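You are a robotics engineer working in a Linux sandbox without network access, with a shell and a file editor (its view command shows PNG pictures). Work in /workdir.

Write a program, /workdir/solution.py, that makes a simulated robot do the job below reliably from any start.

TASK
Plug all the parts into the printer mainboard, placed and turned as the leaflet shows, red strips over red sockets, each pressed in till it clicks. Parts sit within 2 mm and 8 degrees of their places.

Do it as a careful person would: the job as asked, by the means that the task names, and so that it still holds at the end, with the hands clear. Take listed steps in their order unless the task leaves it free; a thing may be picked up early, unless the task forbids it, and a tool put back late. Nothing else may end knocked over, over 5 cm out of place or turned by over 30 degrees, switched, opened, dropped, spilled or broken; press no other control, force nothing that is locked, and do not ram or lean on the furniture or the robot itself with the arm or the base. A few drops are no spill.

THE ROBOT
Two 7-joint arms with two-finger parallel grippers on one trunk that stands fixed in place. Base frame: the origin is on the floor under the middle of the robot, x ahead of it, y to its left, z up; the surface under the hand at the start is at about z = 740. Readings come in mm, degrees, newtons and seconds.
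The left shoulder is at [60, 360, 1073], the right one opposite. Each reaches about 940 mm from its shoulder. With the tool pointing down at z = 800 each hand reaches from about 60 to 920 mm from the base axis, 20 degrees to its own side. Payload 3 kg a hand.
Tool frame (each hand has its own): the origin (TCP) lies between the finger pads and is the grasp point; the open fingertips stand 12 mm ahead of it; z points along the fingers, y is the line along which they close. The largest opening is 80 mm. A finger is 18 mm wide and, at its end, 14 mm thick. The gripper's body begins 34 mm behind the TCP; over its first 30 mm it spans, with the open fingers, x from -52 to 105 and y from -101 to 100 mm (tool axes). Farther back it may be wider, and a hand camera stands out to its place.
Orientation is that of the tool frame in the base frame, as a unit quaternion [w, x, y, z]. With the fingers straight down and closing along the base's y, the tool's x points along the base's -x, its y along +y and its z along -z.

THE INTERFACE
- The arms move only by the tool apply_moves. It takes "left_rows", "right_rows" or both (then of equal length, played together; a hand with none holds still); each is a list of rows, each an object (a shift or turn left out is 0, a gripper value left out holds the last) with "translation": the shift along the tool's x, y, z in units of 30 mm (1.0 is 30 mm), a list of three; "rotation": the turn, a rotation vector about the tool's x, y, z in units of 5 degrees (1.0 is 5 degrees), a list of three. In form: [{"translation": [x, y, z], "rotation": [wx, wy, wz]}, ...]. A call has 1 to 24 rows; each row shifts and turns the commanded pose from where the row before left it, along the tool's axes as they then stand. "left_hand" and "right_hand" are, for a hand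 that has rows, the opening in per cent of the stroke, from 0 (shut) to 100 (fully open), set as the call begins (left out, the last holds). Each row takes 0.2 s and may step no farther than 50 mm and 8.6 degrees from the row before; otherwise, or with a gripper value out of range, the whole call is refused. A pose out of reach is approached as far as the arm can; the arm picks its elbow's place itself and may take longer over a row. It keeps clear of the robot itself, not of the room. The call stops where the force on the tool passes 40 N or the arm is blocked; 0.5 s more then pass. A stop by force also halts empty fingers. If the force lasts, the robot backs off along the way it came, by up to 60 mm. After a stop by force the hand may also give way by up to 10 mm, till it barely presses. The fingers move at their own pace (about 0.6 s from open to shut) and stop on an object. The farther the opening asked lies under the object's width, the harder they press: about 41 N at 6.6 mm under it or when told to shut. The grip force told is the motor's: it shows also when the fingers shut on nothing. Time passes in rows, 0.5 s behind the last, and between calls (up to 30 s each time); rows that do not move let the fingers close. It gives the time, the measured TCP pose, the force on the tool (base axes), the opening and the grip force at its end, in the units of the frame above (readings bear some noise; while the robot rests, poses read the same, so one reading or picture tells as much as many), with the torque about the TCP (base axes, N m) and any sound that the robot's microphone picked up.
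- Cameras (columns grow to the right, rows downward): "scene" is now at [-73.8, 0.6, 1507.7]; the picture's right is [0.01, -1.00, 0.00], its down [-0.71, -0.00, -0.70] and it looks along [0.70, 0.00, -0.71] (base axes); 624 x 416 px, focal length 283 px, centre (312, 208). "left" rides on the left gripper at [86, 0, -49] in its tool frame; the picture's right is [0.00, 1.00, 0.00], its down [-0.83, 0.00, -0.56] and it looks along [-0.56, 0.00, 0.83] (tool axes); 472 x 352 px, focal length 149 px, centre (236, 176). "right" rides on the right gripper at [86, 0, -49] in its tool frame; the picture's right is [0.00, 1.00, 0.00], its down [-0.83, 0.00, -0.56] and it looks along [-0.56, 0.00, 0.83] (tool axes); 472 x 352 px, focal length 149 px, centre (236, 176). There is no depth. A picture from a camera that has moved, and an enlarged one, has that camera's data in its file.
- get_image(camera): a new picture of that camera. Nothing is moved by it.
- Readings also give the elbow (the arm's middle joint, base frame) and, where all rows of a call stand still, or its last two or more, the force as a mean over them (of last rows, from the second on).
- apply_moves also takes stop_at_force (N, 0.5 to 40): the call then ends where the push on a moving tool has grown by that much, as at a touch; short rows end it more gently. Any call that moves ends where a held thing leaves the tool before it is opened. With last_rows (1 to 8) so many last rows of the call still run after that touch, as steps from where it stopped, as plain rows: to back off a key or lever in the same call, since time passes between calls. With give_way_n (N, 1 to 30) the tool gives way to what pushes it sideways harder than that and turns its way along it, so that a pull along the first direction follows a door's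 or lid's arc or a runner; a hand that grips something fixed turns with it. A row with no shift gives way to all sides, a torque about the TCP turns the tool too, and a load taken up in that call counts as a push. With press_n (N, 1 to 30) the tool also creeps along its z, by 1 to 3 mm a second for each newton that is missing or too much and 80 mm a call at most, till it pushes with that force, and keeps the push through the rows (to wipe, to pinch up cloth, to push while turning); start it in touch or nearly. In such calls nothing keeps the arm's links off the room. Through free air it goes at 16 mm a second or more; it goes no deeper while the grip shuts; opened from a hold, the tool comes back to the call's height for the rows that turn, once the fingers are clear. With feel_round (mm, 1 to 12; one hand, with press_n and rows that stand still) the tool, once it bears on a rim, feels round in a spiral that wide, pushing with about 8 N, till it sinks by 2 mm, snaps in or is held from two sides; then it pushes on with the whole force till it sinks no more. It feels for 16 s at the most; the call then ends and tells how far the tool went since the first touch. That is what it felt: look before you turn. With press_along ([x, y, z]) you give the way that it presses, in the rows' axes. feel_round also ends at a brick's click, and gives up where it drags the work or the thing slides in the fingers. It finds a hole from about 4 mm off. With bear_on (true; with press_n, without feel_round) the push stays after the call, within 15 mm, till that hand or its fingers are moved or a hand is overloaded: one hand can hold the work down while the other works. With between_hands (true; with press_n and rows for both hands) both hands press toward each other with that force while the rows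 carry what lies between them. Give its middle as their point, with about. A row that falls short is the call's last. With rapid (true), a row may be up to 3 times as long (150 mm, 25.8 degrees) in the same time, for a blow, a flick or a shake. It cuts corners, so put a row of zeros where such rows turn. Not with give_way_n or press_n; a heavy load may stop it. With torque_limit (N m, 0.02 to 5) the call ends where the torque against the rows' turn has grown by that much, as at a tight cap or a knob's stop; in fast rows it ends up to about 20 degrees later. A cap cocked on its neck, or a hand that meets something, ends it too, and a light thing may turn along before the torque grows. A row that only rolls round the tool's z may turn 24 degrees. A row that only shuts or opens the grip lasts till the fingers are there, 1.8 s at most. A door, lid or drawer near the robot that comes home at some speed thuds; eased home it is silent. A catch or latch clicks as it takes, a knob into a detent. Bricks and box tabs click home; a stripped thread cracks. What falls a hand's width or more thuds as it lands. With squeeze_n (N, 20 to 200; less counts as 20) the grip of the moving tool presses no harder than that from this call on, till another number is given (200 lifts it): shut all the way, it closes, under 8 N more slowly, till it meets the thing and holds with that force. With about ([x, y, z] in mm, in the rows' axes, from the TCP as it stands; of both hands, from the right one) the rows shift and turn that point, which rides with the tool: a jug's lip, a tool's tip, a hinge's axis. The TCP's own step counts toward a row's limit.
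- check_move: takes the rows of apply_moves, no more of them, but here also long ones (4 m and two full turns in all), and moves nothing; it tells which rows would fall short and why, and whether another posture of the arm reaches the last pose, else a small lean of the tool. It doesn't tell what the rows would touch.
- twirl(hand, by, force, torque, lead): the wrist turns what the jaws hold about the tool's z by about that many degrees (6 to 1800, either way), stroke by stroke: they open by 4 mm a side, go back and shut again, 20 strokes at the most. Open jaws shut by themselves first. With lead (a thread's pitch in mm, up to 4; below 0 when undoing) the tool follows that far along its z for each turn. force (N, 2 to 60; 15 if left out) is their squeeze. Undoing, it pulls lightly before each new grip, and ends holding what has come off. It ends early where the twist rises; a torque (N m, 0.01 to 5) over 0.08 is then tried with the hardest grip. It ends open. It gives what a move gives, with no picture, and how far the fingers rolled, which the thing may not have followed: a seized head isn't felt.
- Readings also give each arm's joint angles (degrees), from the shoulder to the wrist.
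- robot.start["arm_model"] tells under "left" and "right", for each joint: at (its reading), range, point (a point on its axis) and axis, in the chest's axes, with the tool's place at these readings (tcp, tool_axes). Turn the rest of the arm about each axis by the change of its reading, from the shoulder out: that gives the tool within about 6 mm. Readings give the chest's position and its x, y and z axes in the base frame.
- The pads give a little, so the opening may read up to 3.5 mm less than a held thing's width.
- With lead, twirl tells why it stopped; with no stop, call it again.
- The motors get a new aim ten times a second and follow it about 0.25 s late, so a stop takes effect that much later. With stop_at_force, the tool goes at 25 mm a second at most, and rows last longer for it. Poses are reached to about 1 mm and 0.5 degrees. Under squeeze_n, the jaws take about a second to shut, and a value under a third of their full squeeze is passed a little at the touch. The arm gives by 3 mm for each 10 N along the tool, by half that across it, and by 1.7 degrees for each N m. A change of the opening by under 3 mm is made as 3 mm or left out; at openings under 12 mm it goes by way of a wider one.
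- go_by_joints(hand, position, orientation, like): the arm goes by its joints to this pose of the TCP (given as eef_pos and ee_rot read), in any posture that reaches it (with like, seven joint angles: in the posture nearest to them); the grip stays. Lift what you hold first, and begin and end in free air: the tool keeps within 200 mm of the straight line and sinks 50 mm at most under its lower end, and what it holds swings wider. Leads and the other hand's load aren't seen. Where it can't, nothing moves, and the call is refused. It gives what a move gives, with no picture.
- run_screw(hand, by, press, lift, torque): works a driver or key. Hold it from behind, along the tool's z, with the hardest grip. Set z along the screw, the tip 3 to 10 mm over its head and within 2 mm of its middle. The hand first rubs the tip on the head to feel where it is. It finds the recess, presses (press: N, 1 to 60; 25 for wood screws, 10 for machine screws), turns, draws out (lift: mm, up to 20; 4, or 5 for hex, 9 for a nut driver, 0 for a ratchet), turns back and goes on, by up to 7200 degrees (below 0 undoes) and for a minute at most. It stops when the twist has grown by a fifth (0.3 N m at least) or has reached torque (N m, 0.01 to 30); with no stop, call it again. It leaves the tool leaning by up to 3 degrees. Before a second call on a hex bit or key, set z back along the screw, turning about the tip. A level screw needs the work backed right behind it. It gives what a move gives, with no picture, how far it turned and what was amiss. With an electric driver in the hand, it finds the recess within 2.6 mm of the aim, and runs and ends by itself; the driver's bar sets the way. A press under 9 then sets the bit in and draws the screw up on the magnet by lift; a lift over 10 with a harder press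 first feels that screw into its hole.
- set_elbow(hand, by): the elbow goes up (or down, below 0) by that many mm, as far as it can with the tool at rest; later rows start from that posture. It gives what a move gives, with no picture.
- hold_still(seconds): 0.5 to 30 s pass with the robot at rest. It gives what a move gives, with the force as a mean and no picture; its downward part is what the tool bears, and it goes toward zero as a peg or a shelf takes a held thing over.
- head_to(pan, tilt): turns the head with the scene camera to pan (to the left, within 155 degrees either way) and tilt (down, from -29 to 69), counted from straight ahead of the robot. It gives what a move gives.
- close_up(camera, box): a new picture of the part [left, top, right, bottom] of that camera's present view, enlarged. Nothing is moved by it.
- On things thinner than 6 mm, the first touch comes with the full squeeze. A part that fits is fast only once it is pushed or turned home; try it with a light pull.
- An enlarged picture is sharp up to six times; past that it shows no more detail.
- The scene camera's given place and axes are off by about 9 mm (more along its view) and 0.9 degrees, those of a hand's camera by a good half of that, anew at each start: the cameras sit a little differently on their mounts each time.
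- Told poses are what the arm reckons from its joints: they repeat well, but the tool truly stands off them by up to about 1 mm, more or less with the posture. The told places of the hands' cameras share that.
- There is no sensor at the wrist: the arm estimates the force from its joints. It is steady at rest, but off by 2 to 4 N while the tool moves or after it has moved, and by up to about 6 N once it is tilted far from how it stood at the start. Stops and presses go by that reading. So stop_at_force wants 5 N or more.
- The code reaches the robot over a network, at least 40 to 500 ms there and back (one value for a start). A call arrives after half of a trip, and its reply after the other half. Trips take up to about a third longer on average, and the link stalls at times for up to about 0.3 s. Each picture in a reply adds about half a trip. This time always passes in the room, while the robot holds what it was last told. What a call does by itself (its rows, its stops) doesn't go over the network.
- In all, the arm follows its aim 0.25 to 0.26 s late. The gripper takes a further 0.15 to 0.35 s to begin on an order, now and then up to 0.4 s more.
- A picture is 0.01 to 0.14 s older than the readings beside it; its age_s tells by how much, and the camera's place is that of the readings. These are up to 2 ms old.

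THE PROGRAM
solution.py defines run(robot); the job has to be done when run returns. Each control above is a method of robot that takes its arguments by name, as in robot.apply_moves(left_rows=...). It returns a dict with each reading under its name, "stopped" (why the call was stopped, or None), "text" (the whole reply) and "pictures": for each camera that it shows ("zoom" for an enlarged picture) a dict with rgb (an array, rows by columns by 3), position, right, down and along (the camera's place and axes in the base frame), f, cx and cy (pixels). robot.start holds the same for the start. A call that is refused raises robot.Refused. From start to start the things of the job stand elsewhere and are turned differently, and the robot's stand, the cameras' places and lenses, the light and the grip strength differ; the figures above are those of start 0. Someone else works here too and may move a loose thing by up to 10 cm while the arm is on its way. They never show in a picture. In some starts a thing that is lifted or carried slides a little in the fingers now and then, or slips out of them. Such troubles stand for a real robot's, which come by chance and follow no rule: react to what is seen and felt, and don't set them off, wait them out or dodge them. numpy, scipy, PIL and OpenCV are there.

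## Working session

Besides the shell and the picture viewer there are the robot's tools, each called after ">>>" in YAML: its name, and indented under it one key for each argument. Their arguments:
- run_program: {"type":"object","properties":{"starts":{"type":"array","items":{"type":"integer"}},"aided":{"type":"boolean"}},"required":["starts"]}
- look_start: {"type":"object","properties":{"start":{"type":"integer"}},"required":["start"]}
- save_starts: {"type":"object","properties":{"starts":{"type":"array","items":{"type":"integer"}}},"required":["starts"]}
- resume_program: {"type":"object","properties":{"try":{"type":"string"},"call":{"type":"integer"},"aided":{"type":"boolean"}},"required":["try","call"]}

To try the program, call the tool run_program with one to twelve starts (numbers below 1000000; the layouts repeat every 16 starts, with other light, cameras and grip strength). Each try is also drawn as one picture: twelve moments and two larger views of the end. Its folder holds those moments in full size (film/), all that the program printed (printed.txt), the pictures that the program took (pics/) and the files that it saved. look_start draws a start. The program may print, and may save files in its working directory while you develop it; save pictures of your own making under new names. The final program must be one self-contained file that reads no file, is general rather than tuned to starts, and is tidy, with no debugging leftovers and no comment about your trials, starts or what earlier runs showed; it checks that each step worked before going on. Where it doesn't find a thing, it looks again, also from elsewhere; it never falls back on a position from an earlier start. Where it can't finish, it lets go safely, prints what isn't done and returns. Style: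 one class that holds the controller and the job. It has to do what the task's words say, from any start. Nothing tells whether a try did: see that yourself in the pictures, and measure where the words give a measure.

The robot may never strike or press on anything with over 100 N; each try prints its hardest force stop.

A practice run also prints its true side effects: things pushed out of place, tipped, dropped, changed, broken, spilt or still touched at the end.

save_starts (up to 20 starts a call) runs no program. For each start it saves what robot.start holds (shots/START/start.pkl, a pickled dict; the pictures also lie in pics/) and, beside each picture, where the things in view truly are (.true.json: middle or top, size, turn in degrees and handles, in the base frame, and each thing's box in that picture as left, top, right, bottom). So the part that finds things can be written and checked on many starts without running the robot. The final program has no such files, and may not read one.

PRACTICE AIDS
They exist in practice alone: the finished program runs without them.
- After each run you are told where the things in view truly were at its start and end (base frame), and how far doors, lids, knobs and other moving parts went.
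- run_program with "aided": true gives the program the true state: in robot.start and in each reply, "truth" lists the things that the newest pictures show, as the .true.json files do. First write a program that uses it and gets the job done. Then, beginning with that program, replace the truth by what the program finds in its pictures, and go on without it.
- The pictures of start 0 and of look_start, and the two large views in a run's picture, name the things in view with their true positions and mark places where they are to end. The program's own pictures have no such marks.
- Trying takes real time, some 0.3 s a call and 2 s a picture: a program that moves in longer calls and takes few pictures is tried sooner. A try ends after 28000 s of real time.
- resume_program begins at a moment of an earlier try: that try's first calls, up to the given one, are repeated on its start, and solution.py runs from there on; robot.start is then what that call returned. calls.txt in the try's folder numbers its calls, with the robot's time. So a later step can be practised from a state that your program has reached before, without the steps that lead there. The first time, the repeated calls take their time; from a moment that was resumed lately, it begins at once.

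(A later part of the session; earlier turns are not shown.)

>>> run_program:
  starts: [98,100,101,103,104,105,106,107]

```text
start 98: the program ran to its end; ended at 1551 s after 1032 calls; force stops 0; side effects: none; picture: runs/023_start98/film.png
truly, at the start (base frame, mm): printer mainboard middle [578.0, 4.0, 752.0], turned -97.0 degrees; stepper driver middle [813.0, -305.0, 747.0], turned -142.0 degrees; stepper driver middle [663.0, -240.0, 757.0], turned 90.0 degrees; stepper driver middle [386.0, -245.0, 747.0], turned 175.0 degrees; stepper driver middle [461.0, -219.0, 747.0], turned 71.0 degrees; stepper driver middle [587.0, -240.0, 757.0], turned -90.0 degrees; wireless module middle [728.0, -119.0, 747.0], turned 15.0 degrees; heater relay middle [574.0, 229.0, 753.0], turned 16.0 degrees; memory card middle [608.0, 180.0, 760.0], turned -83.0 degrees; terminal block middle [880.0, 227.0, 746.0], turned -57.0 degrees; terminal block middle [707.0, 225.0, 752.0], turned -124.0 degrees; blade fuse middle [723.0, 109.0, 742.0], turned 39.0 degrees; blade fuse middle [638.0, 277.0, 756.0], turned -83.0 degrees; fuse tray middle [640.0, 246.0, 748.0], turned -83.0 degrees; driver tray middle [625.0, -240.0, 746.0], turned -90.0 degrees; leaflet middle [870.0, -16.0, 873.0], turned -92.0 degrees
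truly, at the end (base frame, mm): printer mainboard middle [577.0, 4.0, 752.0], turned -96.0 degrees; stepper driver middle [603.0, -74.0, 766.0], turned -96.0 degrees; stepper driver middle [612.0, 13.0, 766.0], turned -97.0 degrees; stepper driver middle [606.0, -45.0, 766.0], turned -96.0 degrees; stepper driver middle [609.0, -16.0, 766.0], turned -96.0 degrees; stepper driver middle [616.0, 42.0, 766.0], turned -96.0 degrees; wireless module middle [544.0, -61.0, 761.0], turned -96.0 degrees; heater relay middle [571.0, 6.0, 765.0], turned -96.0 degrees; memory card middle [530.0, -21.0, 768.0], turned -96.0 degrees; terminal block middle [583.0, 78.0, 766.0], turned -96.0 degrees; terminal block middle [619.0, 74.0, 766.0], turned -96.0 degrees; blade fuse middle [546.0, 83.0, 764.0], turned 84.0 degrees; blade fuse middle [542.0, 49.0, 764.0], turned -97.0 degrees; fuse tray middle [640.0, 246.0, 748.0], turned -83.0 degrees; driver tray middle [626.0, -240.0, 746.0], turned -90.0 degrees
All parts are plugged in.

start 100: the program ran to its end; ended at 4638 s after 2910 calls; force stops 0; side effects: none; picture: runs/023_start100/film.png
truly, at the start (base frame, mm): printer mainboard middle [629.0, 40.0, 752.0], turned -100.0 degrees; stepper driver middle [665.0, -106.0, 752.0], turned -113.0 degrees; stepper driver middle [713.0, -190.0, 757.0], turned 90.0 degrees; stepper driver middle [844.0, -265.0, 747.0], turned -128.0 degrees; stepper driver middle [677.0, -336.0, 747.0], turned -105.0 degrees; stepper driver middle [637.0, -190.0, 757.0], turned -90.0 degrees; wireless module middle [579.0, -280.0, 747.0], turned -175.0 degrees; heater relay middle [778.0, 43.0, 748.0], turned -58.0 degrees; memory card middle [635.0, 228.0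, 760.0], turned -90.0 degrees; terminal block middle [504.0, 270.0, 746.0], turned -66.0 degrees; terminal block middle [860.0, 312.0, 746.0], turned 77.0 degrees; blade fuse middle [755.0, 131.0, 742.0], turned 33.0 degrees; blade fuse middle [677.0, 321.0, 756.0], turned -90.0 degrees; blade fuse middle [489.0, 175.0, 742.0], turned 148.0 degrees; driver tray middle [675.0, -190.0, 746.0], turned -90.0 degrees; fuse tray middle [675.0, 290.0, 748.0], turned -90.0 degrees
truly, at the end (base frame, mm): printer mainboard middle [628.0, 41.0, 752.0], turned -99.0 degrees; stepper driver middle [655.0, -8.0, 766.0], turned -99.0 degrees; stepper driver middle [664.0, 49.0, 766.0], turned -99.0 degrees; stepper driver middle [650.0, -37.0, 766.0], turned -99.0 degrees; stepper driver middle [659.0, 20.0, 766.0], turned -99.0 degrees; stepper driver middle [668.0, 78.0, 766.0], turned -99.0 degrees; wireless module middle [592.0, -22.0, 761.0], turned -99.0 degrees; heater relay middle [623.0, 44.0, 765.0], turned -99.0 degrees; memory card middle [580.0, 19.0, 769.0], turned -99.0 degrees; terminal block middle [673.0, 110.0, 766.0], turned -99.0 degrees; terminal block middle [638.0, 116.0, 766.0], turned 80.0 degrees; blade fuse middle [688.0, 92.0, 756.0], turned 23.0 degrees; blade fuse middle [590.0, 55.0, 764.0], turned 82.0 degrees; fuse tray middle [675.0, 290.0, 748.0], turned -90.0 degrees; driver tray middle [676.0, -190.0, 746.0], turned -90.0 degrees
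Not plugged in: yellow fuse.

start 101: the program ran to its end; ended at 1636 s after 1200 calls; force stops 0; side effects: none; picture: runs/023_start101/film.png
truly, at the start (base frame, mm): printer mainboard middle [716.0, 16.0, 752.0], turned -99.0 degrees; stepper driver middle [834.0, 3.0, 747.0], turned 111.0 degrees; stepper driver middle [813.0, -240.0, 757.0], turned 90.0 degrees; stepper driver middle [787.0, -374.0, 747.0], turned -65.0 degrees; stepper driver middle [725.0, -122.0, 747.0], turned 70.0 degrees; stepper driver middle [737.0, -240.0, 757.0], turned -90.0 degrees; wireless module middle [803.0, -280.0, 751.0], turned -4.0 degrees; heater relay middle [863.0, 229.0, 752.0], turned -2.0 degrees; memory card middle [735.0, 178.0, 760.0], turned -90.0 degrees; terminal block middle [644.0, 156.0, 746.0], turned 89.0 degrees; terminal block middle [908.0, 367.0, 746.0], turned -95.0 degrees; blade fuse middle [773.0, 181.0, 746.0], turned -94.0 degrees; driver tray middle [775.0, -240.0, 746.0], turned -90.0 degrees; fuse tray middle [775.0, 240.0, 748.0], turned -90.0 degrees
truly, at the end (base frame, mm): printer mainboard middle [717.0, 17.0, 752.0], turned -99.0 degrees; stepper driver middle [740.0, -61.0, 766.0], turned -99.0 degrees; stepper driver middle [748.0, -4.0, 766.0], turned -99.0 degrees; stepper driver middle [757.0, 54.0, 766.0], turned -99.0 degrees; stepper driver middle [752.0, 25.0, 766.0], turned -99.0 degrees; stepper driver middle [744.0, -32.0, 766.0], turned -98.0 degrees; wireless module middle [681.0, -46.0, 761.0], turned -98.0 degrees; heater relay middle [712.0, 20.0, 765.0], turned -99.0 degrees; memory card middle [669.0, -6.0, 769.0], turned -98.0 degrees; terminal block middle [762.0, 86.0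, 766.0], turned 81.0 degrees; terminal block middle [726.0, 92.0, 766.0], turned 82.0 degrees; fuse tray middle [774.0, 240.0, 748.0], turned -90.0 degrees; driver tray middle [775.0, -240.0, 746.0], turned -90.0 degrees
All parts are plugged in.

start 103: the program ran to its end; ended at 1442 s after 1073 calls; force stops 0; side effects: none; picture: runs/023_start103/film.png
truly, at the start (base frame, mm): printer mainboard middle [601.0, 28.0, 752.0], turned -86.0 degrees; stepper driver middle [600.0, -105.0, 751.0], turned 8.0 degrees; stepper driver middle [663.0, -190.0, 757.0], turned 90.0 degrees; stepper driver middle [732.0, -11.0, 747.0], turned 95.0 degrees; stepper driver middle [479.0, -15.0, 747.0], turned -30.0 degrees; stepper driver middle [587.0, -190.0, 757.0], turned -90.0 degrees; wireless module middle [482.0, -178.0, 747.0], turned 130.0 degrees; heater relay middle [748.0, 273.0, 748.0], turned 118.0 degrees; memory card middle [585.0, 228.0, 760.0], turned -90.0 degrees; terminal block middle [616.0, 366.0, 750.0], turned -109.0 degrees; terminal block middle [685.0, 322.0, 750.0], turned -56.0 degrees; blade fuse middle [729.0, 142.0, 742.0], turned -105.0 degrees; blade fuse middle [627.0, 321.0, 756.0], turned -90.0 degrees; blade fuse middle [688.0, 188.0, 750.0], turned -36.0 degrees; fuse tray middle [625.0, 290.0, 748.0], turned -90.0 degrees; driver tray middle [625.0, -190.0, 746.0], turned -90.0 degrees
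truly, at the end (base frame, mm): printer mainboard middle [601.0, 28.0, 752.0], turned -86.0 degrees; stepper driver middle [638.0, -14.0, 766.0], turned 94.0 degrees; stepper driver middle [634.0, 44.0, 766.0], turned -86.0 degrees; stepper driver middle [640.0, -43.0, 766.0], turned -86.0 degrees; stepper driver middle [636.0, 15.0, 766.0], turned -86.0 degrees; stepper driver middle [632.0, 73.0, 766.0], turned -86.0 degrees; wireless module middle [580.0, -41.0, 762.0], turned -86.0 degrees; heater relay middle [595.0, 30.0, 765.0], turned -86.0 degrees; memory card middle [559.0, -4.0, 768.0], turned -87.0 degrees; terminal block middle [630.0, 105.0, 766.0], turned -86.0 degrees; terminal block middle [594.0, 103.0, 766.0], turned 94.0 degrees; blade fuse middle [556.0, 101.0, 764.0], turned -87.0 degrees; blade fuse middle [559.0, 66.0, 764.0], turned -87.0 degrees; fuse tray middle [628.0, 284.0, 748.0], turned -89.0 degrees; driver tray middle [625.0, -190.0, 746.0], turned -90.0 degrees
All parts are plugged in.

start 104: the program ran to its end; ended at 1760 s after 1059 calls; force stops 0; side effects: none; picture: runs/023_start104/film.png
truly, at the start (base frame, mm): printer mainboard middle [642.0, -3.0, 752.0], turned -91.0 degrees; stepper driver middle [526.0, -344.0, 747.0], turned 151.0 degrees; stepper driver middle [713.0, -240.0, 757.0], turned 90.0 degrees; stepper driver middle [812.0, -314.0, 747.0], turned -119.0 degrees; stepper driver middle [611.0, -281.0, 752.0], turned -43.0 degrees; stepper driver middle [637.0, -240.0, 757.0], turned -90.0 degrees; wireless module middle [668.0, -414.0, 747.0], turned 56.0 degrees; heater relay middle [742.0, 300.0, 753.0], turned 161.0 degrees; memory card middle [635.0, 178.0, 760.0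], turned -90.0 degrees; terminal block middle [574.0, 392.0, 746.0], turned 43.0 degrees; terminal block middle [827.0, 337.0, 746.0], turned -134.0 degrees; blade fuse middle [565.0, 283.0, 742.0], turned -90.0 degrees; blade fuse middle [677.0, 271.0, 756.0], turned -90.0 degrees; blade fuse middle [750.0, 53.0, 742.0], turned -56.0 degrees; fuse tray middle [675.0, 240.0, 748.0], turned -90.0 degrees; driver tray middle [675.0, -240.0, 746.0], turned -90.0 degrees
truly, at the end (base frame, mm): printer mainboard middle [642.0, -4.0, 752.0], turned -91.0 degrees; stepper driver middle [675.0, -21.0, 766.0], turned -91.0 degrees; stepper driver middle [676.0, 8.0, 766.0], turned -91.0 degrees; stepper driver middle [675.0, -50.0, 766.0], turned -91.0 degrees; stepper driver middle [674.0, -79.0, 766.0], turned -91.0 degrees; stepper driver middle [677.0, 37.0, 766.0], turned -91.0 degrees; wireless module middle [614.0, -71.0, 761.0], turned -91.0 degrees; heater relay middle [636.0, -2.0, 765.0], turned 89.0 degrees; memory card middle [597.0, -33.0, 768.0], turned -91.0 degrees; terminal block middle [678.0, 70.0, 766.0], turned -92.0 degrees; terminal block middle [642.0, 71.0, 766.0], turned 89.0 degrees; blade fuse middle [604.0, 72.0, 764.0], turned 89.0 degrees; blade fuse middle [603.0, 38.0, 764.0], turned -91.0 degrees; blade fuse middle [602.0, 4.0, 764.0], turned 89.0 degrees; fuse tray middle [675.0, 240.0, 748.0], turned -90.0 degrees; driver tray middle [675.0, -240.0, 746.0], turned -90.0 degrees
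All parts are plugged in.

start 105: the program ran to its end; ended at 1467 s after 1042 calls; force stops 2, the hardest at 40 N; side effects: none; picture: runs/023_start105/film.png
truly, at the start (base frame, mm): printer mainboard middle [596.0, -11.0, 752.0], turned -81.0 degrees; stepper driver middle [704.0, -398.0, 747.0], turned 163.0 degrees; stepper driver middle [662.0, -243.0, 757.0], turned 88.0 degrees; stepper driver middle [708.0, -56.0, 747.0], turned 128.0 degrees; stepper driver middle [424.0, 44.0, 747.0], turned -131.0 degrees; stepper driver middle [586.0, -240.0, 757.0], turned -92.0 degrees; wireless module middle [873.0, -265.0, 747.0], turned -83.0 degrees; heater relay middle [674.0, 275.0, 752.0], turned 63.0 degrees; memory card middle [585.0, 178.0, 760.0], turned -90.0 degrees; terminal block middle [411.0, 184.0, 746.0], turned -147.0 degrees; terminal block middle [777.0, 252.0, 746.0], turned 124.0 degrees; blade fuse middle [533.0, 391.0, 742.0], turned 144.0 degrees; blade fuse middle [627.0, 271.0, 756.0], turned -90.0 degrees; blade fuse middle [736.0, 144.0, 742.0], turned 33.0 degrees; driver tray middle [624.0, -242.0, 746.0], turned -92.0 degrees; fuse tray middle [625.0, 240.0, 748.0], turned -90.0 degrees
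truly, at the end (base frame, mm): printer mainboard middle [594.0, -11.0, 752.0], turned -81.0 degrees; stepper driver middle [631.0, -21.0, 766.0], turned -81.0 degrees; stepper driver middle [626.0, 7.0, 766.0], turned -81.0 degrees; stepper driver middle [639.0, -79.0, 766.0], turned -81.0 degrees; stepper driver middle [635.0, -50.0, 766.0], turned -81.0 degrees; stepper driver middle [622.0, 36.0, 766.0], turned -81.0 degrees; wireless module middle [579.0, -82.0, 761.0], turned -81.0 degrees; heater relay middle [589.0, -10.0, 765.0], turned 99.0 degrees; memory card middle [556.0, -47.0, 768.0], turned -81.0 degrees; terminal block middle [617.0, 69.0, 766.0], turned -81.0 degrees; terminal block middle [581.0, 63.0, 766.0], turned -81.0 degrees; blade fuse middle [544.0, 58.0, 764.0], turned -81.0 degrees; blade fuse middle [554.0, -10.0, 764.0], turned -80.0 degrees; driver tray middle [624.0, -242.0, 746.0], turned -92.0 degrees; fuse tray middle [625.0, 240.0, 748.0], turned -90.0 degrees
All parts are plugged in.

start 106: the program ran to its end; ended at 1838 s after 1227 calls; force stops 0; side effects: none; picture: runs/023_start106/film.png
truly, at the start (base frame, mm): printer mainboard middle [698.0, 42.0, 752.0], turned -94.0 degrees; stepper driver middle [583.0, -66.0, 747.0], turned -121.0 degrees; stepper driver middle [763.0, -190.0, 757.0], turned 90.0 degrees; stepper driver middle [727.0, -246.0, 751.0], turned -69.0 degrees; stepper driver middle [824.0, 118.0, 747.0], turned 170.0 degrees; stepper driver middle [687.0, -190.0, 757.0], turned -90.0 degrees; wireless module middle [804.0, -42.0, 747.0], turned -109.0 degrees; heater relay middle [778.0, 260.0, 752.0], turned -100.0 degrees; memory card middle [685.0, 228.0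, 760.0], turned -90.0 degrees; terminal block middle [727.0, 463.0, 746.0], turned 4.0 degrees; terminal block middle [716.0, 362.0, 750.0], turned -83.0 degrees; blade fuse middle [530.0, 416.0, 742.0], turned 151.0 degrees; blade fuse middle [618.0, 411.0, 742.0], turned -143.0 degrees; driver tray middle [725.0, -190.0, 746.0], turned -90.0 degrees; fuse tray middle [725.0, 290.0, 748.0], turned -90.0 degrees; leaflet middle [981.0, 13.0, 873.0], turned -81.0 degrees
truly, at the end (base frame, mm): printer mainboard middle [648.0, 73.0, 752.0], turned -92.0 degrees; stepper driver middle [680.0, 27.0, 766.0], turned -92.0 degrees; stepper driver middle [682.0, 85.0, 766.0], turned -92.0 degrees; stepper driver middle [683.0, 114.0, 766.0], turned -92.0 degrees; stepper driver middle [679.0, -2.0, 766.0], turned -92.0 degrees; stepper driver middle [681.0, 56.0, 766.0], turned -92.0 degrees; wireless module middle [620.0, 6.0, 761.0], turned -92.0 degrees; heater relay middle [642.0, 75.0, 765.0], turned 88.0 degrees; memory card middle [603.0, 44.0, 768.0], turned -92.0 degrees; terminal block middle [648.0, 148.0, 766.0], turned -92.0 degrees; terminal block middle [684.0, 147.0, 766.0], turned 88.0 degrees; blade fuse middle [610.0, 149.0, 764.0], turned -92.0 degrees; blade fuse middle [608.0, 81.0, 764.0], turned -91.0 degrees; fuse tray middle [730.0, 284.0, 748.0], turned -90.0 degrees; driver tray middle [729.0, -188.0, 746.0], turned -90.0 degrees
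All parts are plugged in.

start 107: the program ran to its end; ended at 1407 s after 1074 calls; force stops 0; side effects: none; picture: runs/023_start107/film.png
truly, at the start (base frame, mm): printer mainboard middle [696.0, 77.0, 752.0], turned -87.0 degrees; stepper driver middle [540.0, 19.0, 747.0], turned 172.0 degrees; stepper driver middle [763.0, -140.0, 757.0], turned 90.0 degrees; stepper driver middle [790.0, -60.0, 751.0], turned 1.0 degrees; stepper driver middle [523.0, -178.0, 747.0], turned -143.0 degrees; stepper driver middle [687.0, -140.0, 757.0], turned -90.0 degrees; wireless module middle [804.0, -263.0, 747.0], turned 149.0 degrees; heater relay middle [813.0, 59.0, 748.0], turned 73.0 degrees; memory card middle [685.0, 278.0, 760.0], turned -90.0 degrees; terminal block middle [597.0, 296.0, 746.0], turned 42.0 degrees; terminal block middle [564.0, 439.0, 746.0], turned -148.0 degrees; blade fuse middle [730.0, 223.0, 742.0], turned -25.0 degrees; blade fuse middle [727.0, 371.0, 756.0], turned -90.0 degrees; blade fuse middle [821.0, 252.0, 742.0], turned 89.0 degrees; driver tray middle [725.0, -140.0, 746.0], turned -90.0 degrees; fuse tray middle [725.0, 340.0, 748.0], turned -90.0 degrees
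truly, at the end (base frame, mm): printer mainboard middle [695.0, 77.0, 752.0], turned -88.0 degrees; stepper driver middle [727.0, 120.0, 766.0], turned -88.0 degrees; stepper driver middle [730.0, 33.0, 766.0], turned -88.0 degrees; stepper driver middle [729.0, 62.0, 766.0], turned -88.0 degrees; stepper driver middle [728.0, 91.0, 766.0], turned -88.0 degrees; stepper driver middle [731.0, 4.0, 766.0], turned -88.0 degrees; wireless module middle [671.0, 8.0, 761.0], turned -87.0 degrees; heater relay middle [689.0, 79.0, 765.0], turned -88.0 degrees; memory card middle [652.0, 45.0, 769.0], turned -88.0 degrees; terminal block middle [690.0, 152.0, 766.0], turned -88.0 degrees; terminal block middle [726.0, 153.0, 766.0], turned 92.0 degrees; fuse tray middle [724.0, 340.0, 748.0], turned -90.0 degrees
All parts are plugged in.
```

```bash
cd /workdir; python3 dev/brief.py runs/023_start103 | cut -c1-190 | head -50; cat dev/win.sh; cat dev/shots.py
```

```text
101/159s stepp [ 586 -189 757] right 16.00 plug (T -0.07) OK[] 
150/215s stepp [ 662 -189 757] right 15.44 plug (T 0.31) OK[] 
201/277s stepp [478 -15 747] right 11.50 pass plug (T 0.02) OK[] 
263/360s stepp [ 599 -104 751] right 10.21 pass plug (T -0.17) OK[] 
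329/447s stepp [731 -11 747] right 3.59 3 put 
359/511s stepp [403 -52 747] right 11.50 pass plug (T 0.36) OK[] 
423/593s wirel [ 482 -178 746] right 12.24 
 426 !! advance Run the wireless module isn't where it was 
483/694s wirel [ 495 -276 746] right 12.24 plug (T 0.69) OK[] 
529/749s heate [747 273 747] left 11.19 2 pass plug (T 0.30) OK[] 
594/831s termi [616 365 750] left 10.64 2 pass plug (T 0.03) OK[] 
666/925s termi [685 321 750] left 8.17 28 pass plug (T 0.01) OK[] 
732/1008s yello [728 141 742] left 4 27.33 put 
763/1060s yello [397 51 742] left 8.39 26 pass plug (T 0.59) OK[] 
837/1153s blue [626 321 756] left 16.00 1 plug (T -0.00) OK[] 
889/1210s red [688 187 749] left 3.10 27 put 
919/1266s red [395 53 749] left 10.24 1 pass plug (T -0.15) OK[] 
989/1351s memor [585 227 760] left 16.00 1 plug (T -0.36) OK[]
#!/bin/bash
# win.sh RUN a b: debug lines between two calls
awk -v a=$2 -v b=$3 '{n=substr($1,2)+0} n>=a && n<=b' /workdir/runs/$1/debug.txt | grep -v -E "  push|\] moved |refit mainboard 0.[5-9][0-9] \[\([0-9.]+\)\]|\] side " | cut -c1-${4:-190}
"""shots.py RUN from to: montage of the fit overlays between these calls -> /tmp/m.png"""
import sys; from tools import *
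F=[f for f in sorted(glob.glob(sys.argv[1]+'/shots/*.jpg')) if int(sys.argv[2])<=int(f[-12:-8])<=int(sys.argv[3])][:24]
montage([cv2.imread(f) for f in F],6,'/tmp/m.png')
```

```bash
cd /workdir; python3 dev/brief.py runs/023_start100 | cut -c1-170 | tail -n +20 | head -90
```

```text
 980 !! advance Run no terminal block is found that can be taken 
 1046 !! advance Run no terminal block is found that can be taken 
 1099 !! advance Run no terminal block is found that can be taken 
1146/1679s termi [614 116 764] left 11.46 2 pass plug (T -0.01) OK[] 
1219/1773s yello [754 131 742] left 5.37 23 pass 
 1236 !! advance Run a move was stopped: stopped in row 5 (left hand): the held thing left the tool 
 1289 !! advance Run no yellow fuse is found that can be taken 
 1337 !! advance Run no yellow fuse is found that can be taken 
 1384 !! advance Run no yellow fuse is found that can be taken 
 1432 !! advance Run no yellow fuse is found that can be taken 
1480/2239s yello [690 88 757] left 1.07 33 
 1493 !! advance Run the fingers missed the yellow fuse 
 1517 !! advance Run no yellow fuse is found that can be taken 
 1566 !! advance Run no yellow fuse is found that can be taken 
 1617 !! advance Run no yellow fuse is found that can be taken 
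 1666 !! advance Run no yellow fuse is found that can be taken 
1680/2609s blue [676 321 755] left 16.00 1 plug (T 0.15) OK[] 
1727/2661s red [488 175 742] left 8.42 26 pass plug (T -0.55) OK[] 
1793/2748s memor [634 228 759 ] left 16.00 1 plug (T 0.79) OK[] 
 1909 !! advance Run no yellow fuse is found that can be taken 
 1957 !! advance Run no yellow fuse is found that can be taken 
 2006 !! advance Run no yellow fuse is found that can be taken 
 2053 !! advance Run no yellow fuse is found that can be taken 
 2103 !! advance Run no yellow fuse is found that can be taken 
 2153 !! advance Run no yellow fuse is found that can be taken 
 2200 !! advance Run no yellow fuse is found that can be taken 
 2251 !! advance Run no yellow fuse is found that can be taken 
 2298 !! advance Run no yellow fuse is found that can be taken 
 2349 !! advance Run no yellow fuse is found that can be taken 
 2430 !! advance Run no yellow fuse is found that can be taken 
 2477 !! advance Run no yellow fuse is found that can be taken 
 2528 !! advance Run no yellow fuse is found that can be taken 
 2576 !! advance Run no yellow fuse is found that can be taken 
 2624 !! advance Run no yellow fuse is found that can be taken 
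 2672 !! advance Run no yellow fuse is found that can be taken 
 2720 !! advance Run no yellow fuse is found that can be taken 
 2770 !! advance Run no yellow fuse is found that can be taken 
 2819 !! advance Run no yellow fuse is found that can be taken 
 2866 !! advance Run no yellow fuse is found that can be taken
```

```bash
cd /workdir; python3 dev/brief.py runs/023_start100 | cut -c1-170 | head -21; grep -E "PLUG|PICK|PASS" runs/023_start103/debug.txt | head -14 | cut -c1-170; cat dev/ends.py
```

```text
100/156s stepp [ 636 -189 757] right 16.00 plug (T -0.01) OK[] 
144/205s stepp [ 712 -189 757] right 15.51 plug (T -0.12) OK[] 
195/266s stepp [ 677 -335 747] right 10.80 pass plug (T 0.06) OK[] 
266/360s stepp [ 665 -105 752] right 10.26 pass plug (T -0.27) OK[] 
337/446s stepp [ 844 -264 747] right 6.55 2 pass 
 352 !! advance Run a move was stopped: stopped in row 9 (right hand): the held thing left the too 
410/565s stepp [ 825 -265 749] right 11.50 pass plug (T -0.13) OK[] 
481/650s wirel [ 579 -279 746] right 12.24 
 484 !! advance Run the wireless module isn't where it was 
540/747s wirel [ 528 -356 746] right 12.24 plug (T 0.38) OK[] 
584/794s heate [777 43 747] left 4 29.70 put 
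614/848s heate [440 49 747] left 11.00 2 pass 
 628 !! advance Run a move was stopped: stopped in row 7 (left hand): the held thing left the tool 
684/958s heate [415 -11 747] right 11.14 pass plug (T -0.36) OK[] 
746/1038s termi [503 270 746] left 11.50 2 pass plug (T 0.18) OK[] 
817/1126s termi [859 312 746] left 10.47 2 pass plug 
 857 !! advance Run the terminal block met something over its socket 
 926 !! advance Run no terminal block is found that can be taken 
 980 !! advance Run no terminal block is found that can be taken 
 1046 !! advance Run no terminal block is found that can be taken 
[101 159] PICK stepper driver [ 586.31 -189.75  757.37] right 16.00 22.00 [ 0.   0.  17.4] [-0.  0. -1.] [-0. -0. -1.]
[116 183] PLUG stepper driver right 0 0 20
[150 215] PICK stepper driver [ 662.31 -189.57  757.28] right 15.44 22.00 [ 0.   0.  17.4] [-0.  0. -1.] [-0. -0. -1.]
[166 240] PLUG stepper driver right 1 0 20
[201 277] PICK stepper driver [478.26 -15.3  747.22] right 11.50 28.40 [ 3.85  0.   -4.06] [-0.96  0.    0.28] [ 0.02 -0.01 -1.  ]
[213 298] PASS stepper driver right 0.00 [ 0.    0.81 -0.59]
[229 327] PLUG stepper driver left 2 0 20
[263 360] PICK stepper driver [ 599.63 -104.33  751.22] right 10.21 28.40 [-11.79   0.    -3.34] [0.96 0.   0.28] [ 0.02  0.   -1.  ]
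[277 383] PASS stepper driver right 0.00 [ 0.   0.8 -0.6]
[295 411] PLUG stepper driver left 3 0 20
[329 447] PICK stepper driver [731.33 -11.35 747.22] right 3.59 30.50 [15.55 -2.54  5.25] [-0.91  0.41  0.  ] [ 0.43 -0.2  -0.88]
[359 511] PICK stepper driver [403.45 -52.93 747.22] right 11.50 28.40 [ 3.85  0.   -4.06] [-0.96  0.    0.28] [ 0.02 -0.01 -1.  ]
[369 528] PASS stepper driver right 0.00 [-0.    0.81 -0.59]
[387 558] PLUG stepper driver left 4 0 20
"""ends.py RUNPREFIX: the last whole-board picture of each start -> /tmp/m.png"""
import sys,glob,re; from tools import *
ims=[]
for d in sorted(glob.glob('/workdir/runs/%s_start*'%sys.argv[1])):
    L=loadlog(d); ks=[k for k,e in enumerate(L) if e[0]=='close_up']
    wide=[k for k in ks[-34:] if 60<L[k][1]['box'][2]-L[k][1]['box'][0]]
    k=ks[-25] if len(sys.argv)<3 else ks[-int(sys.argv[2])]
    n=int(re.findall(r'\[(\d+) \d+\] refit mainboard [\d.]+ \[\([\d.]+\), ',open(d+'/debug.txt').read())[-1]); k=n-1
    im=np.ascontiguousarray(L[k][2]['pictures']['zoom']['rgb'][::-1,::-1,::-1])[30:330,36:436].copy(); cv2.putText(im,d.split('start')[-1],(3,16),0,.6,(255,0,255),2); ims.append(im)
montage(ims,4,'/tmp/m.png')
```

```bash
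cd /workdir; python3 dev/ends.py 023
```

```text
(no output)
```

View /tmp/m.png

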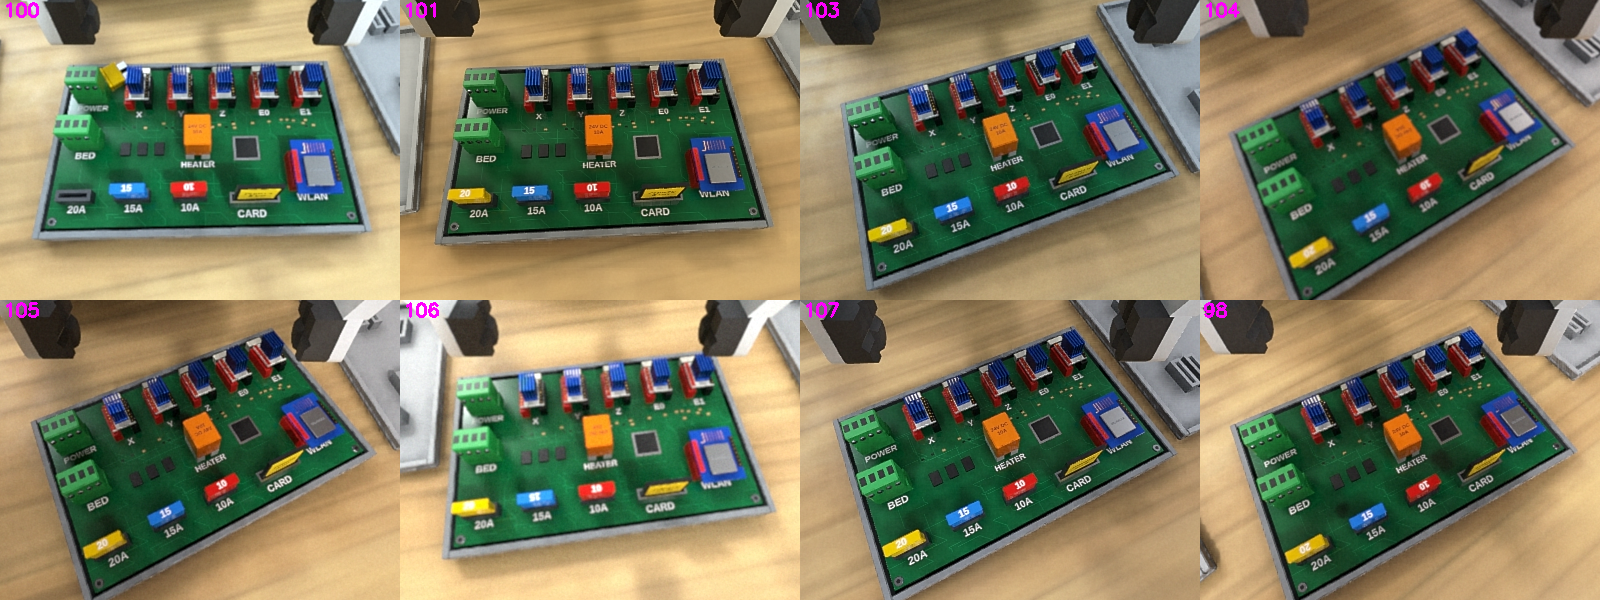

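```bash
cd /workdir; grep -n -E "inspect|->" runs/023_start103/debug.txt | head -16 | cut -c1-200; dev/win.sh 023_start103 263 329 | head -50; sed -n '/^def rate/,/^def table_edges/p' dev/d_search.py | head -120
```

```text
21:[51 73] inspect green [615.56 365.41 750.42] [('terminal block', (0.75), 331)]
22:[51 73]   -> terminal block [616.23 365.54 750.56] 90.00
23:[55 78] inspect blue [627.11 320.85 759.26] [('stepper driver', (0.24), 25), ('wireless module', (0.12), 6), ('blue fuse', (0.62), 92)]
24:[55 78]   -> blue fuse [626.83 321.23 756.07] 0.02
25:[59 86] inspect green [685.69 321.69 749.51] [('terminal block', (0.69), 287)]
26:[59 86]   -> terminal block [685.5  321.81 750.56] 90.00
27:[63 92] inspect orange [750.19 269.67 747.2 ] [('heater relay', (0.76), 286)]
28:[63 92]   -> heater relay [747.97 273.08 747.75] 90.00
29:[67 98] inspect yellow [725.54 142.8  742.92] [('yellow fuse', (0.62), 144), ('memory card', (0.26), 10)]
30:[67 98]   -> yellow fuse [728.66 141.97 742.38] 87.38
31:[71 104] inspect red [685.07 185.91 749.71] [('red fuse', (0.61), 126)]
32:[71 104]   -> red fuse [688.1  187.63 749.67] 115.31
33:[76 114] inspect blue [ 586.48 -190.03  762.03] [('stepper driver', (0.7), 242), ('wireless module', (0.15), 5)]
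34:[76 114]   -> stepper driver [ 586.31 -189.75  757.37] 0.07
35:[80 121] inspect blue [ 662.75 -189.86  761.85] [('stepper driver', (0.73), 257), ('wireless module', (0.18), 10)]
36:[80 121]   -> stepper driver [ 662.31 -189.57  757.28] 0.07
[263 360] SITS stepper driver None 0.76 239.79 215.07 264.70 [ 0.14 -0.11  0.04] [-0.16 -0.24 -0.21]
[263 360] SEATED stepper driver []
[263 360] PICK stepper driver [ 599.63 -104.33  751.22] right 10.21 28.40 [-11.79   0.    -3.34] [0.96 0.   0.28] [ 0.02  0.   -1.  ]
[266 368] again stepper driver 0.69 13.57 [-0.22 -0.37 -0.1 ] [0.02 0.07 0.  ]
[271 377] approached [ 0.35 -0.78 -0.18]
[272 377] again stepper driver 0.68 -2.94 [-0.11 -0.05  0.13] [-0.17 -0.11 -0.09]
[274 379] gripped 19.90 20.40 31.80 [ 0.  -0.2  1.2]
[277 383] in hand 1 stepper driver 0.66 19.90 [ 0.04 -0.03 -0.19] [ 0.32 -0.33 -0.36] along -0.14
[277 383] PASS stepper driver right 0.00 [ 0.   0.8 -0.6]
[279 389] elbow right 14.32 None
[280 389] in hand 1 stepper driver 0.66 19.90 [ 0.11  0.09 -0.07] [-0.35 -0.27 -0.38] along -0.13
[282 392] again stepper driver 0.75 131.97 [-0.28 -0.17 -0.02] [-0.31  0.31  0.09]
[287 401] approached [-0.47  0.14  0.03]
[288 401] again stepper driver 0.62 131.98 [0.13 0.24 0.78] [ 0.14 -0.03  0.13]
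[290 403] gripped 13.10 14.00 31.70 [ 0.8 -0.6 -0.1]
[295 411] in hand 1 stepper driver 0.57 13.10 [-0.34 -0.07  0.22] [ 0.08  1.68 -0.34] along 0.41
[295 411] PLUG stepper driver left 3 0 20
[303 422] in hand 2 stepper driver 0.72 13.10 [-0.06 -0.   -0.13] [-0.08 -1.67 -0.15] along -0.03
[307 426] in hand 2 stepper driver 0.70 13.10 [-0.01 -0.01  0.01] [-0.04  0.09  0.02] along 0.01
[323 441] REPLY snap 
[323 441] pushed True -0.17 [-5.4  4.9 17.4]
[324 442] ERROR stepper driver [ 0.02  0.12 -0.18] (0, 0)
[329 447] SITS stepper driver None 0.79 247.55 150.60 254.80 [ 0.21 -0.15  0.  ] [-0.28 -0.26 -0.19]
[329 447] SEATED stepper driver []
[329 447] PICK stepper driver [731.33 -11.35 747.22] right 3.59 30.50 [15.55 -2.54  5.25] [-0.91  0.41  0.  ] [ 0.43 -0.2  -0.88]
def rate(kind, T, views, scales, others, prior=None, floor=TABLE):
    """Fits a part, and rates the result by its edges and by its colours."""
    found = fit(kind.shape, T, views, scales, others, prior)
    found.kind, found.colours = kind, colour_scores(kind.shape, found.pose[None], views, 0.3)[0]
    sunk = max(floor - 1.5 - apply(found.pose, kind.shape.corners)[:, 2].min(), 0)
    found.merit = found.share * (found.length + 0.5 * max(found.colours, 0)) / (1 + sunk / 5)
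    return found


def best_of(fits):
    return max(fits, key=lambda found: found.merit)


def recognise(kind, guesses, views, others):
    """The best fit of a kind of part from these guesses, and from the poses that look much like the best."""
    rough = sorted((rate(kind, T, views, (4, 3, 2), others) for T in guesses), key=lambda found: -found.merit)
    rough = rough[:2] + [rate(kind, rough[0].pose @ twin, views, (4, 3, 2), others) for twin in kind.twins]
    rough.sort(key=lambda found: -found.merit)
    return best_of(rate(kind, found.pose, views, (2, 2, 1, 1), others) for found in rough[:3])


def fit_held(kind, guesses, views, others):
    """The best fit of a part that may have slid or swung between the fingers; all is in the tool's frame."""
    def tried(T, scales):
        found = rate(kind, T, views, scales, others, (T, [4, 0.5, 4, 1.5, 8, 1.5]), -np.inf)
        found.merit = found.share * found.length
        return found

    best = best_of(tried(T, scales) for T in guesses for scales in ((2, 2, 1, 1), (4, 3, 2, 2, 1, 1)))
    start = best.pose
    near = [(x, 0, 0) for x in (-2.5, 2.5)] + [(0, z, 0) for z in (-2.5, 2.5)] + [(0, 0, swing) for swing in (-10, 10)]
    far = itertools.product((-5, 0, 5), (-4, 0, 4, 8), (-40, -20, 0, 20, 40))
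    for slides, lead in ((near, 1.05), (far, 1.3)):
        best.merit *= lead
        rough = [tried(shift(x, 0, z) @ turn(y=swing) @ start, (4, 3, 2)) for x, z, swing in slides]
        rough.sort(key=lambda found: -found.merit)
        best = best_of([best] + [tried(found.pose, (2, 2, 1, 1)) for found in rough[:2]])
        if best.share > 0.5:
            break
    return best


def passes_for(name, colour):
    """Whether a face of this name may look like this colour; all but a tray's floor may lie in deep shade."""
    return "floor" not in name if colour == "black" else bool({*name.split()} & {colour, *ALIKE.get(colour, ())})


def colour_spots(view, colour, things):
    """Patches of a colour that none of the known things accounts for: their middles and sizes in mm2.

    A black patch has to be much darker than all round it.
    """
    per_mm = view.lens[0, 0] / norm(on_level(view, np.array(view.rgb.shape[1::-1]) / 2, TABLE) - view.camera[:3, 3])
    mask = colour_map(view, colour) > 0.5
    if colour == "black":
        value = cv2.GaussianBlur(view.rgb.max(2), (0, 0), 0.7)
        mask &= value < 0.6 * cv2.morphologyEx(value, cv2.MORPH_CLOSE, np.ones((2 * int(20 * per_mm) + 1,) * 2))
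    mask = cv2.morphologyEx(mask.astype(np.uint8), cv2.MORPH_CLOSE, np.ones((3, 3)))
    pixels = np.argwhere(mask)[:, ::-1].astype(float)
    covered = np.zeros_like(mask)
    for thing in things:
        face = cast(thing.kind.whole, thing.pose, view, pixels)[0]
        alike = np.array([passes_for(name, colour) or thing.kind is LEAFLET for name in thing.kind.whole.colours])
        covered[tuple(pixels[(face >= 0) & alike[face], ::-1].astype(int).T)] = 1
    if colour == "black":
        covered[tuple(pixels[cast(*view.fingers, view, pixels)[0] >= 0, ::-1].astype(int).T)] = 1
    covered = cv2.dilate(covered, np.ones((2 * int(2.5 * per_mm) + 1,) * 2, np.uint8))
    spots = []
    for patch in patches(mask > covered, 8):
        point = on_level(view, patch.mean(0), TABLE + 10)
        area = len(patch) * (apply(inverse(view.camera), point)[2] / view.lens[0, 0]) ** 2
        if (50 if colour == "black" else 20) < area < 1500:
            spots.append(Record(colour=colour, point=point, area=area, eye=view.camera[:3, 3], ray=sight(view, patch.mean(0))))
    return spots


def crossing(spots):
    """The point nearest to the lines of sight to these spots, drawn lightly to the height of a lying part."""
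    across = [np.eye(3) - np.outer(spot.ray, spot.ray) for spot in spots] + [np.diag([0, 0, 0.01])]
    through = [spot.eye for spot in spots] + [spots[0].point]
    return np.linalg.solve(sum(across), sum(A @ point for A, point in zip(across, through)))


def table_edges(view):
```

```bash
cd /workdir; sed -n 1,110p dev/b_models.py
```

```text
from a_geom import *
# ---------------------------------------------------------------- the things of the job
# A part's origin is where it rests on its socket, with the pins toward -z. In the board,
# all axes agree: x runs to the right of the leaflet's view from above, y to its top.

TABLE = 740.0


def pin_rows(pitch, top):
    solids = []
    for colour, x in (("red", -pitch / 2), ("black", pitch / 2)):
        solids += [(colour, box(2.2, 20.3, (0, 2.5)) + [x, 0, 0]), (colour, box(2.7, 20.3, (top, 4.4)) + [x, 0, 0])]
        solids += [("gold", box(0.66, 0.66, (-6, 0)) + [x, 2.54 * k - 8.89, 0]) for k in range(8)]
    return solids


def driver_solids():
    fins = [("blue", box(1.0, 14.0, (6.6, 16.5)) + [1.98 * k, 0, 0]) for k in range(-2, 3)]
    return pin_rows(12.7, 4.1) + fins + [("grey", box(15.3, 20.4, (2.5, 4.1))), ("blue", box(8.92, 14.0, (4.1, 6.6)))]


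def wireless_solids():
    shield = box(15.3, 18.3, (4.0, 7.15), 0.4) + [0, -4.1, 0]
    return pin_rows(22.86, 4.0) + [("blue", box(26.0, 34.0, (2.5, 4.0))), ("grey", shield)]


def relay_solids():
    pins = [("metal", box(0.67, 2.6, (-5.8, 0)) + [x, y, 0]) for x in (-5, 5) for y in (-5.6, 5.6)]
    return [("orange", box(15.5, 20.05, (0, 15.9), 0.68))] + pins


def terminal_solids():
    solids = [("green", box(20.42, 13.12, (0, 16.15), 0.8)), ("green", box(18.0, 7.03, (-7.9, 0.6), 0.58))]
    ring = [(1.68 * np.cos(a), y, 10.1 + 1.68 * np.sin(a)) for a in np.radians(range(22, 360, 45)) for y in (-7.3, 7.3)]
    for x in (-7.6, -2.53, 2.53, 7.6):
        solids += [("metal mark", np.array(ring) + [x, 0, 0]), ("black mark", box(3.2, 4.8, (16.15, 16.25)) + [x, 0, 0])]
    return solids


def fuse_solids(colour):
    blades = [("metal", box(5.2, 0.55, (-6.45, 0)) + [x, 0, 0]) for x in (-4.7, 4.7)]
    return [(colour, box(18.7, 4.55, (0, 11.0), 0.58)), (colour, box(19.3, 5.5, (10.5, 12.5), 0.46))] + blades


def card_solids():
    outline = [(-12, 20), (12, 20), (12, -8), (8, -12), (-12, -12)]
    contacts = [("gold mark", box(1.8, (1.07, 1.12), (-11.1, -5.8)) + [2.29 * k - 9.6, 0, 0]) for k in range(8)]
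    return [("black", np.array([(x, y, z) for x, z in outline for y in (-1.07, 1.07)])),
            ("yellow mark", box(20.2, (-1.12, -1.07), (0.5, 18.1)))] + contacts


def resting_poses(solids):
    """The poses in which a thing lies stably on the level z = 0."""
    volumes = [ConvexHull(corners).volume for _, corners in solids]
    centre = np.average([corners.mean(0) for _, corners in solids], 0, volumes)
    corners = np.vstack([corners for _, corners in solids])
    rests = []
    for plane in np.unique(ConvexHull(corners).equations.round(4) + 0.0, axis=0):
        T = pose((0, 0, -plane[3]), Rotation.align_vectors([[0, 0, -1]], [plane[:3]])[0].as_matrix())
        feet = apply(T, corners) - apply(T, centre) * [1, 1, 0]
        if ConvexHull(feet[feet[:, 2] < 0.05, :2]).equations[:, 2].max() < -1.5:
            rests.append(T)
    return rests


def make_kind(name, solids, colours, tips, split, twins=(), two_way=False, tight=False):
    """A kind of part, which is spotted by one of its colours.

    The plugging hand's fingertips come down to the height tips; a hand that passes it on holds it below the
    height split. Moved by one of its twins, it looks much the same. A tight one meets its socket's springs at
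    the mouth, any other only near its seat.
    """
    shape, solids = make_shape(solids), [solid for solid in solids if "mark" not in solid[0]]
    low, high = shape.corners.min(0), shape.corners.max(0)
    return Record(name=name, shape=shape, whole=shape, colours=colours.split(), tips=tips, split=split, tight=tight,
                  ways=(0, 180) if two_way else (0,), twins=list(twins) + [turn(z=180)] * (not two_way),
                  rests=resting_poses(solids), middle=(low + high) / 2, pins=-low[2], top=high[2],
                  cloud=point_cloud(solids, 0.8))


def turned_about(height, *angles):
    return [shift(z=height) @ turn(y=angle) @ shift(z=-height) for angle in angles]


PIN_STEPS = [shift(y=2.54), shift(y=-2.54)]
DRIVER = make_kind("stepper driver", driver_solids(), "blue gold", 5.4, 4.8, PIN_STEPS + [shift(x=2), shift(x=-2)])
WIRELESS = make_kind("wireless module", wireless_solids(), "blue gold", -2.0, -2.0, PIN_STEPS, tight=True)
RELAY = make_kind("heater relay", relay_solids(), "orange", 3.0, 6.0, turned_about(8, 90, 180, 270),
                  two_way=True, tight=True)
TERMINAL = make_kind("terminal block", terminal_solids(), "green", 3.0, 5.5, two_way=True)
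FUSES = [make_kind(f"{colour} fuse", fuse_solids(colour), colour, 2.0, 5.0, turned_about(6.25, 180),
                   two_way=True, tight=True) for colour in ("yellow", "blue", "red")]
CARD = make_kind("memory card", card_solids(), "yellow black gold", 5.0, 6.0, turned_about(4, 180), tight=True)
KINDS = [DRIVER, WIRELESS, RELAY, TERMINAL, *FUSES, CARD]
DRIVER_PITCH = 29

# The leaflet's steps in their order: which kind of part goes where on the board.
STEPS = [(DRIVER, (-42 + DRIVER_PITCH * k, 34, 20.2)) for k in range(5)]
STEPS += [(WIRELESS, (68, -26, 20.2)), (RELAY, (-2, -6, 19.8)), (TERMINAL, (-75, 34, 21.8)), (TERMINAL, (-75, -2, 21.8))]
STEPS += [(fuse, (x, -40, 20.9)) for fuse, x in zip(FUSES, (-75, -41, -7))] + [(CARD, (30, -44, 24.0))]


def sockets(kind, at, floor, wall, colours):
    """The sockets for a kind of part, each a block with a dark slot in its top."""
    rows, slot = {DRIVER.name: ((-6.35, 6.35), (2.8, 20.5)), WIRELESS.name: ((-11.43, 11.43), (2.8, 20.5)),
                  RELAY.name: ((-5, 5), (2.85, 15.9)), TERMINAL.name: ((0,), (19.85, 8.8)),
                  CARD.name: ((0,), (25.8, 3.9))}.get(kind.name, ((0,), (16.4, 2.85)))
    solids = []
    for x, colour in zip(rows, colours):
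        place = [at[0] + x, at[1], 0]
```

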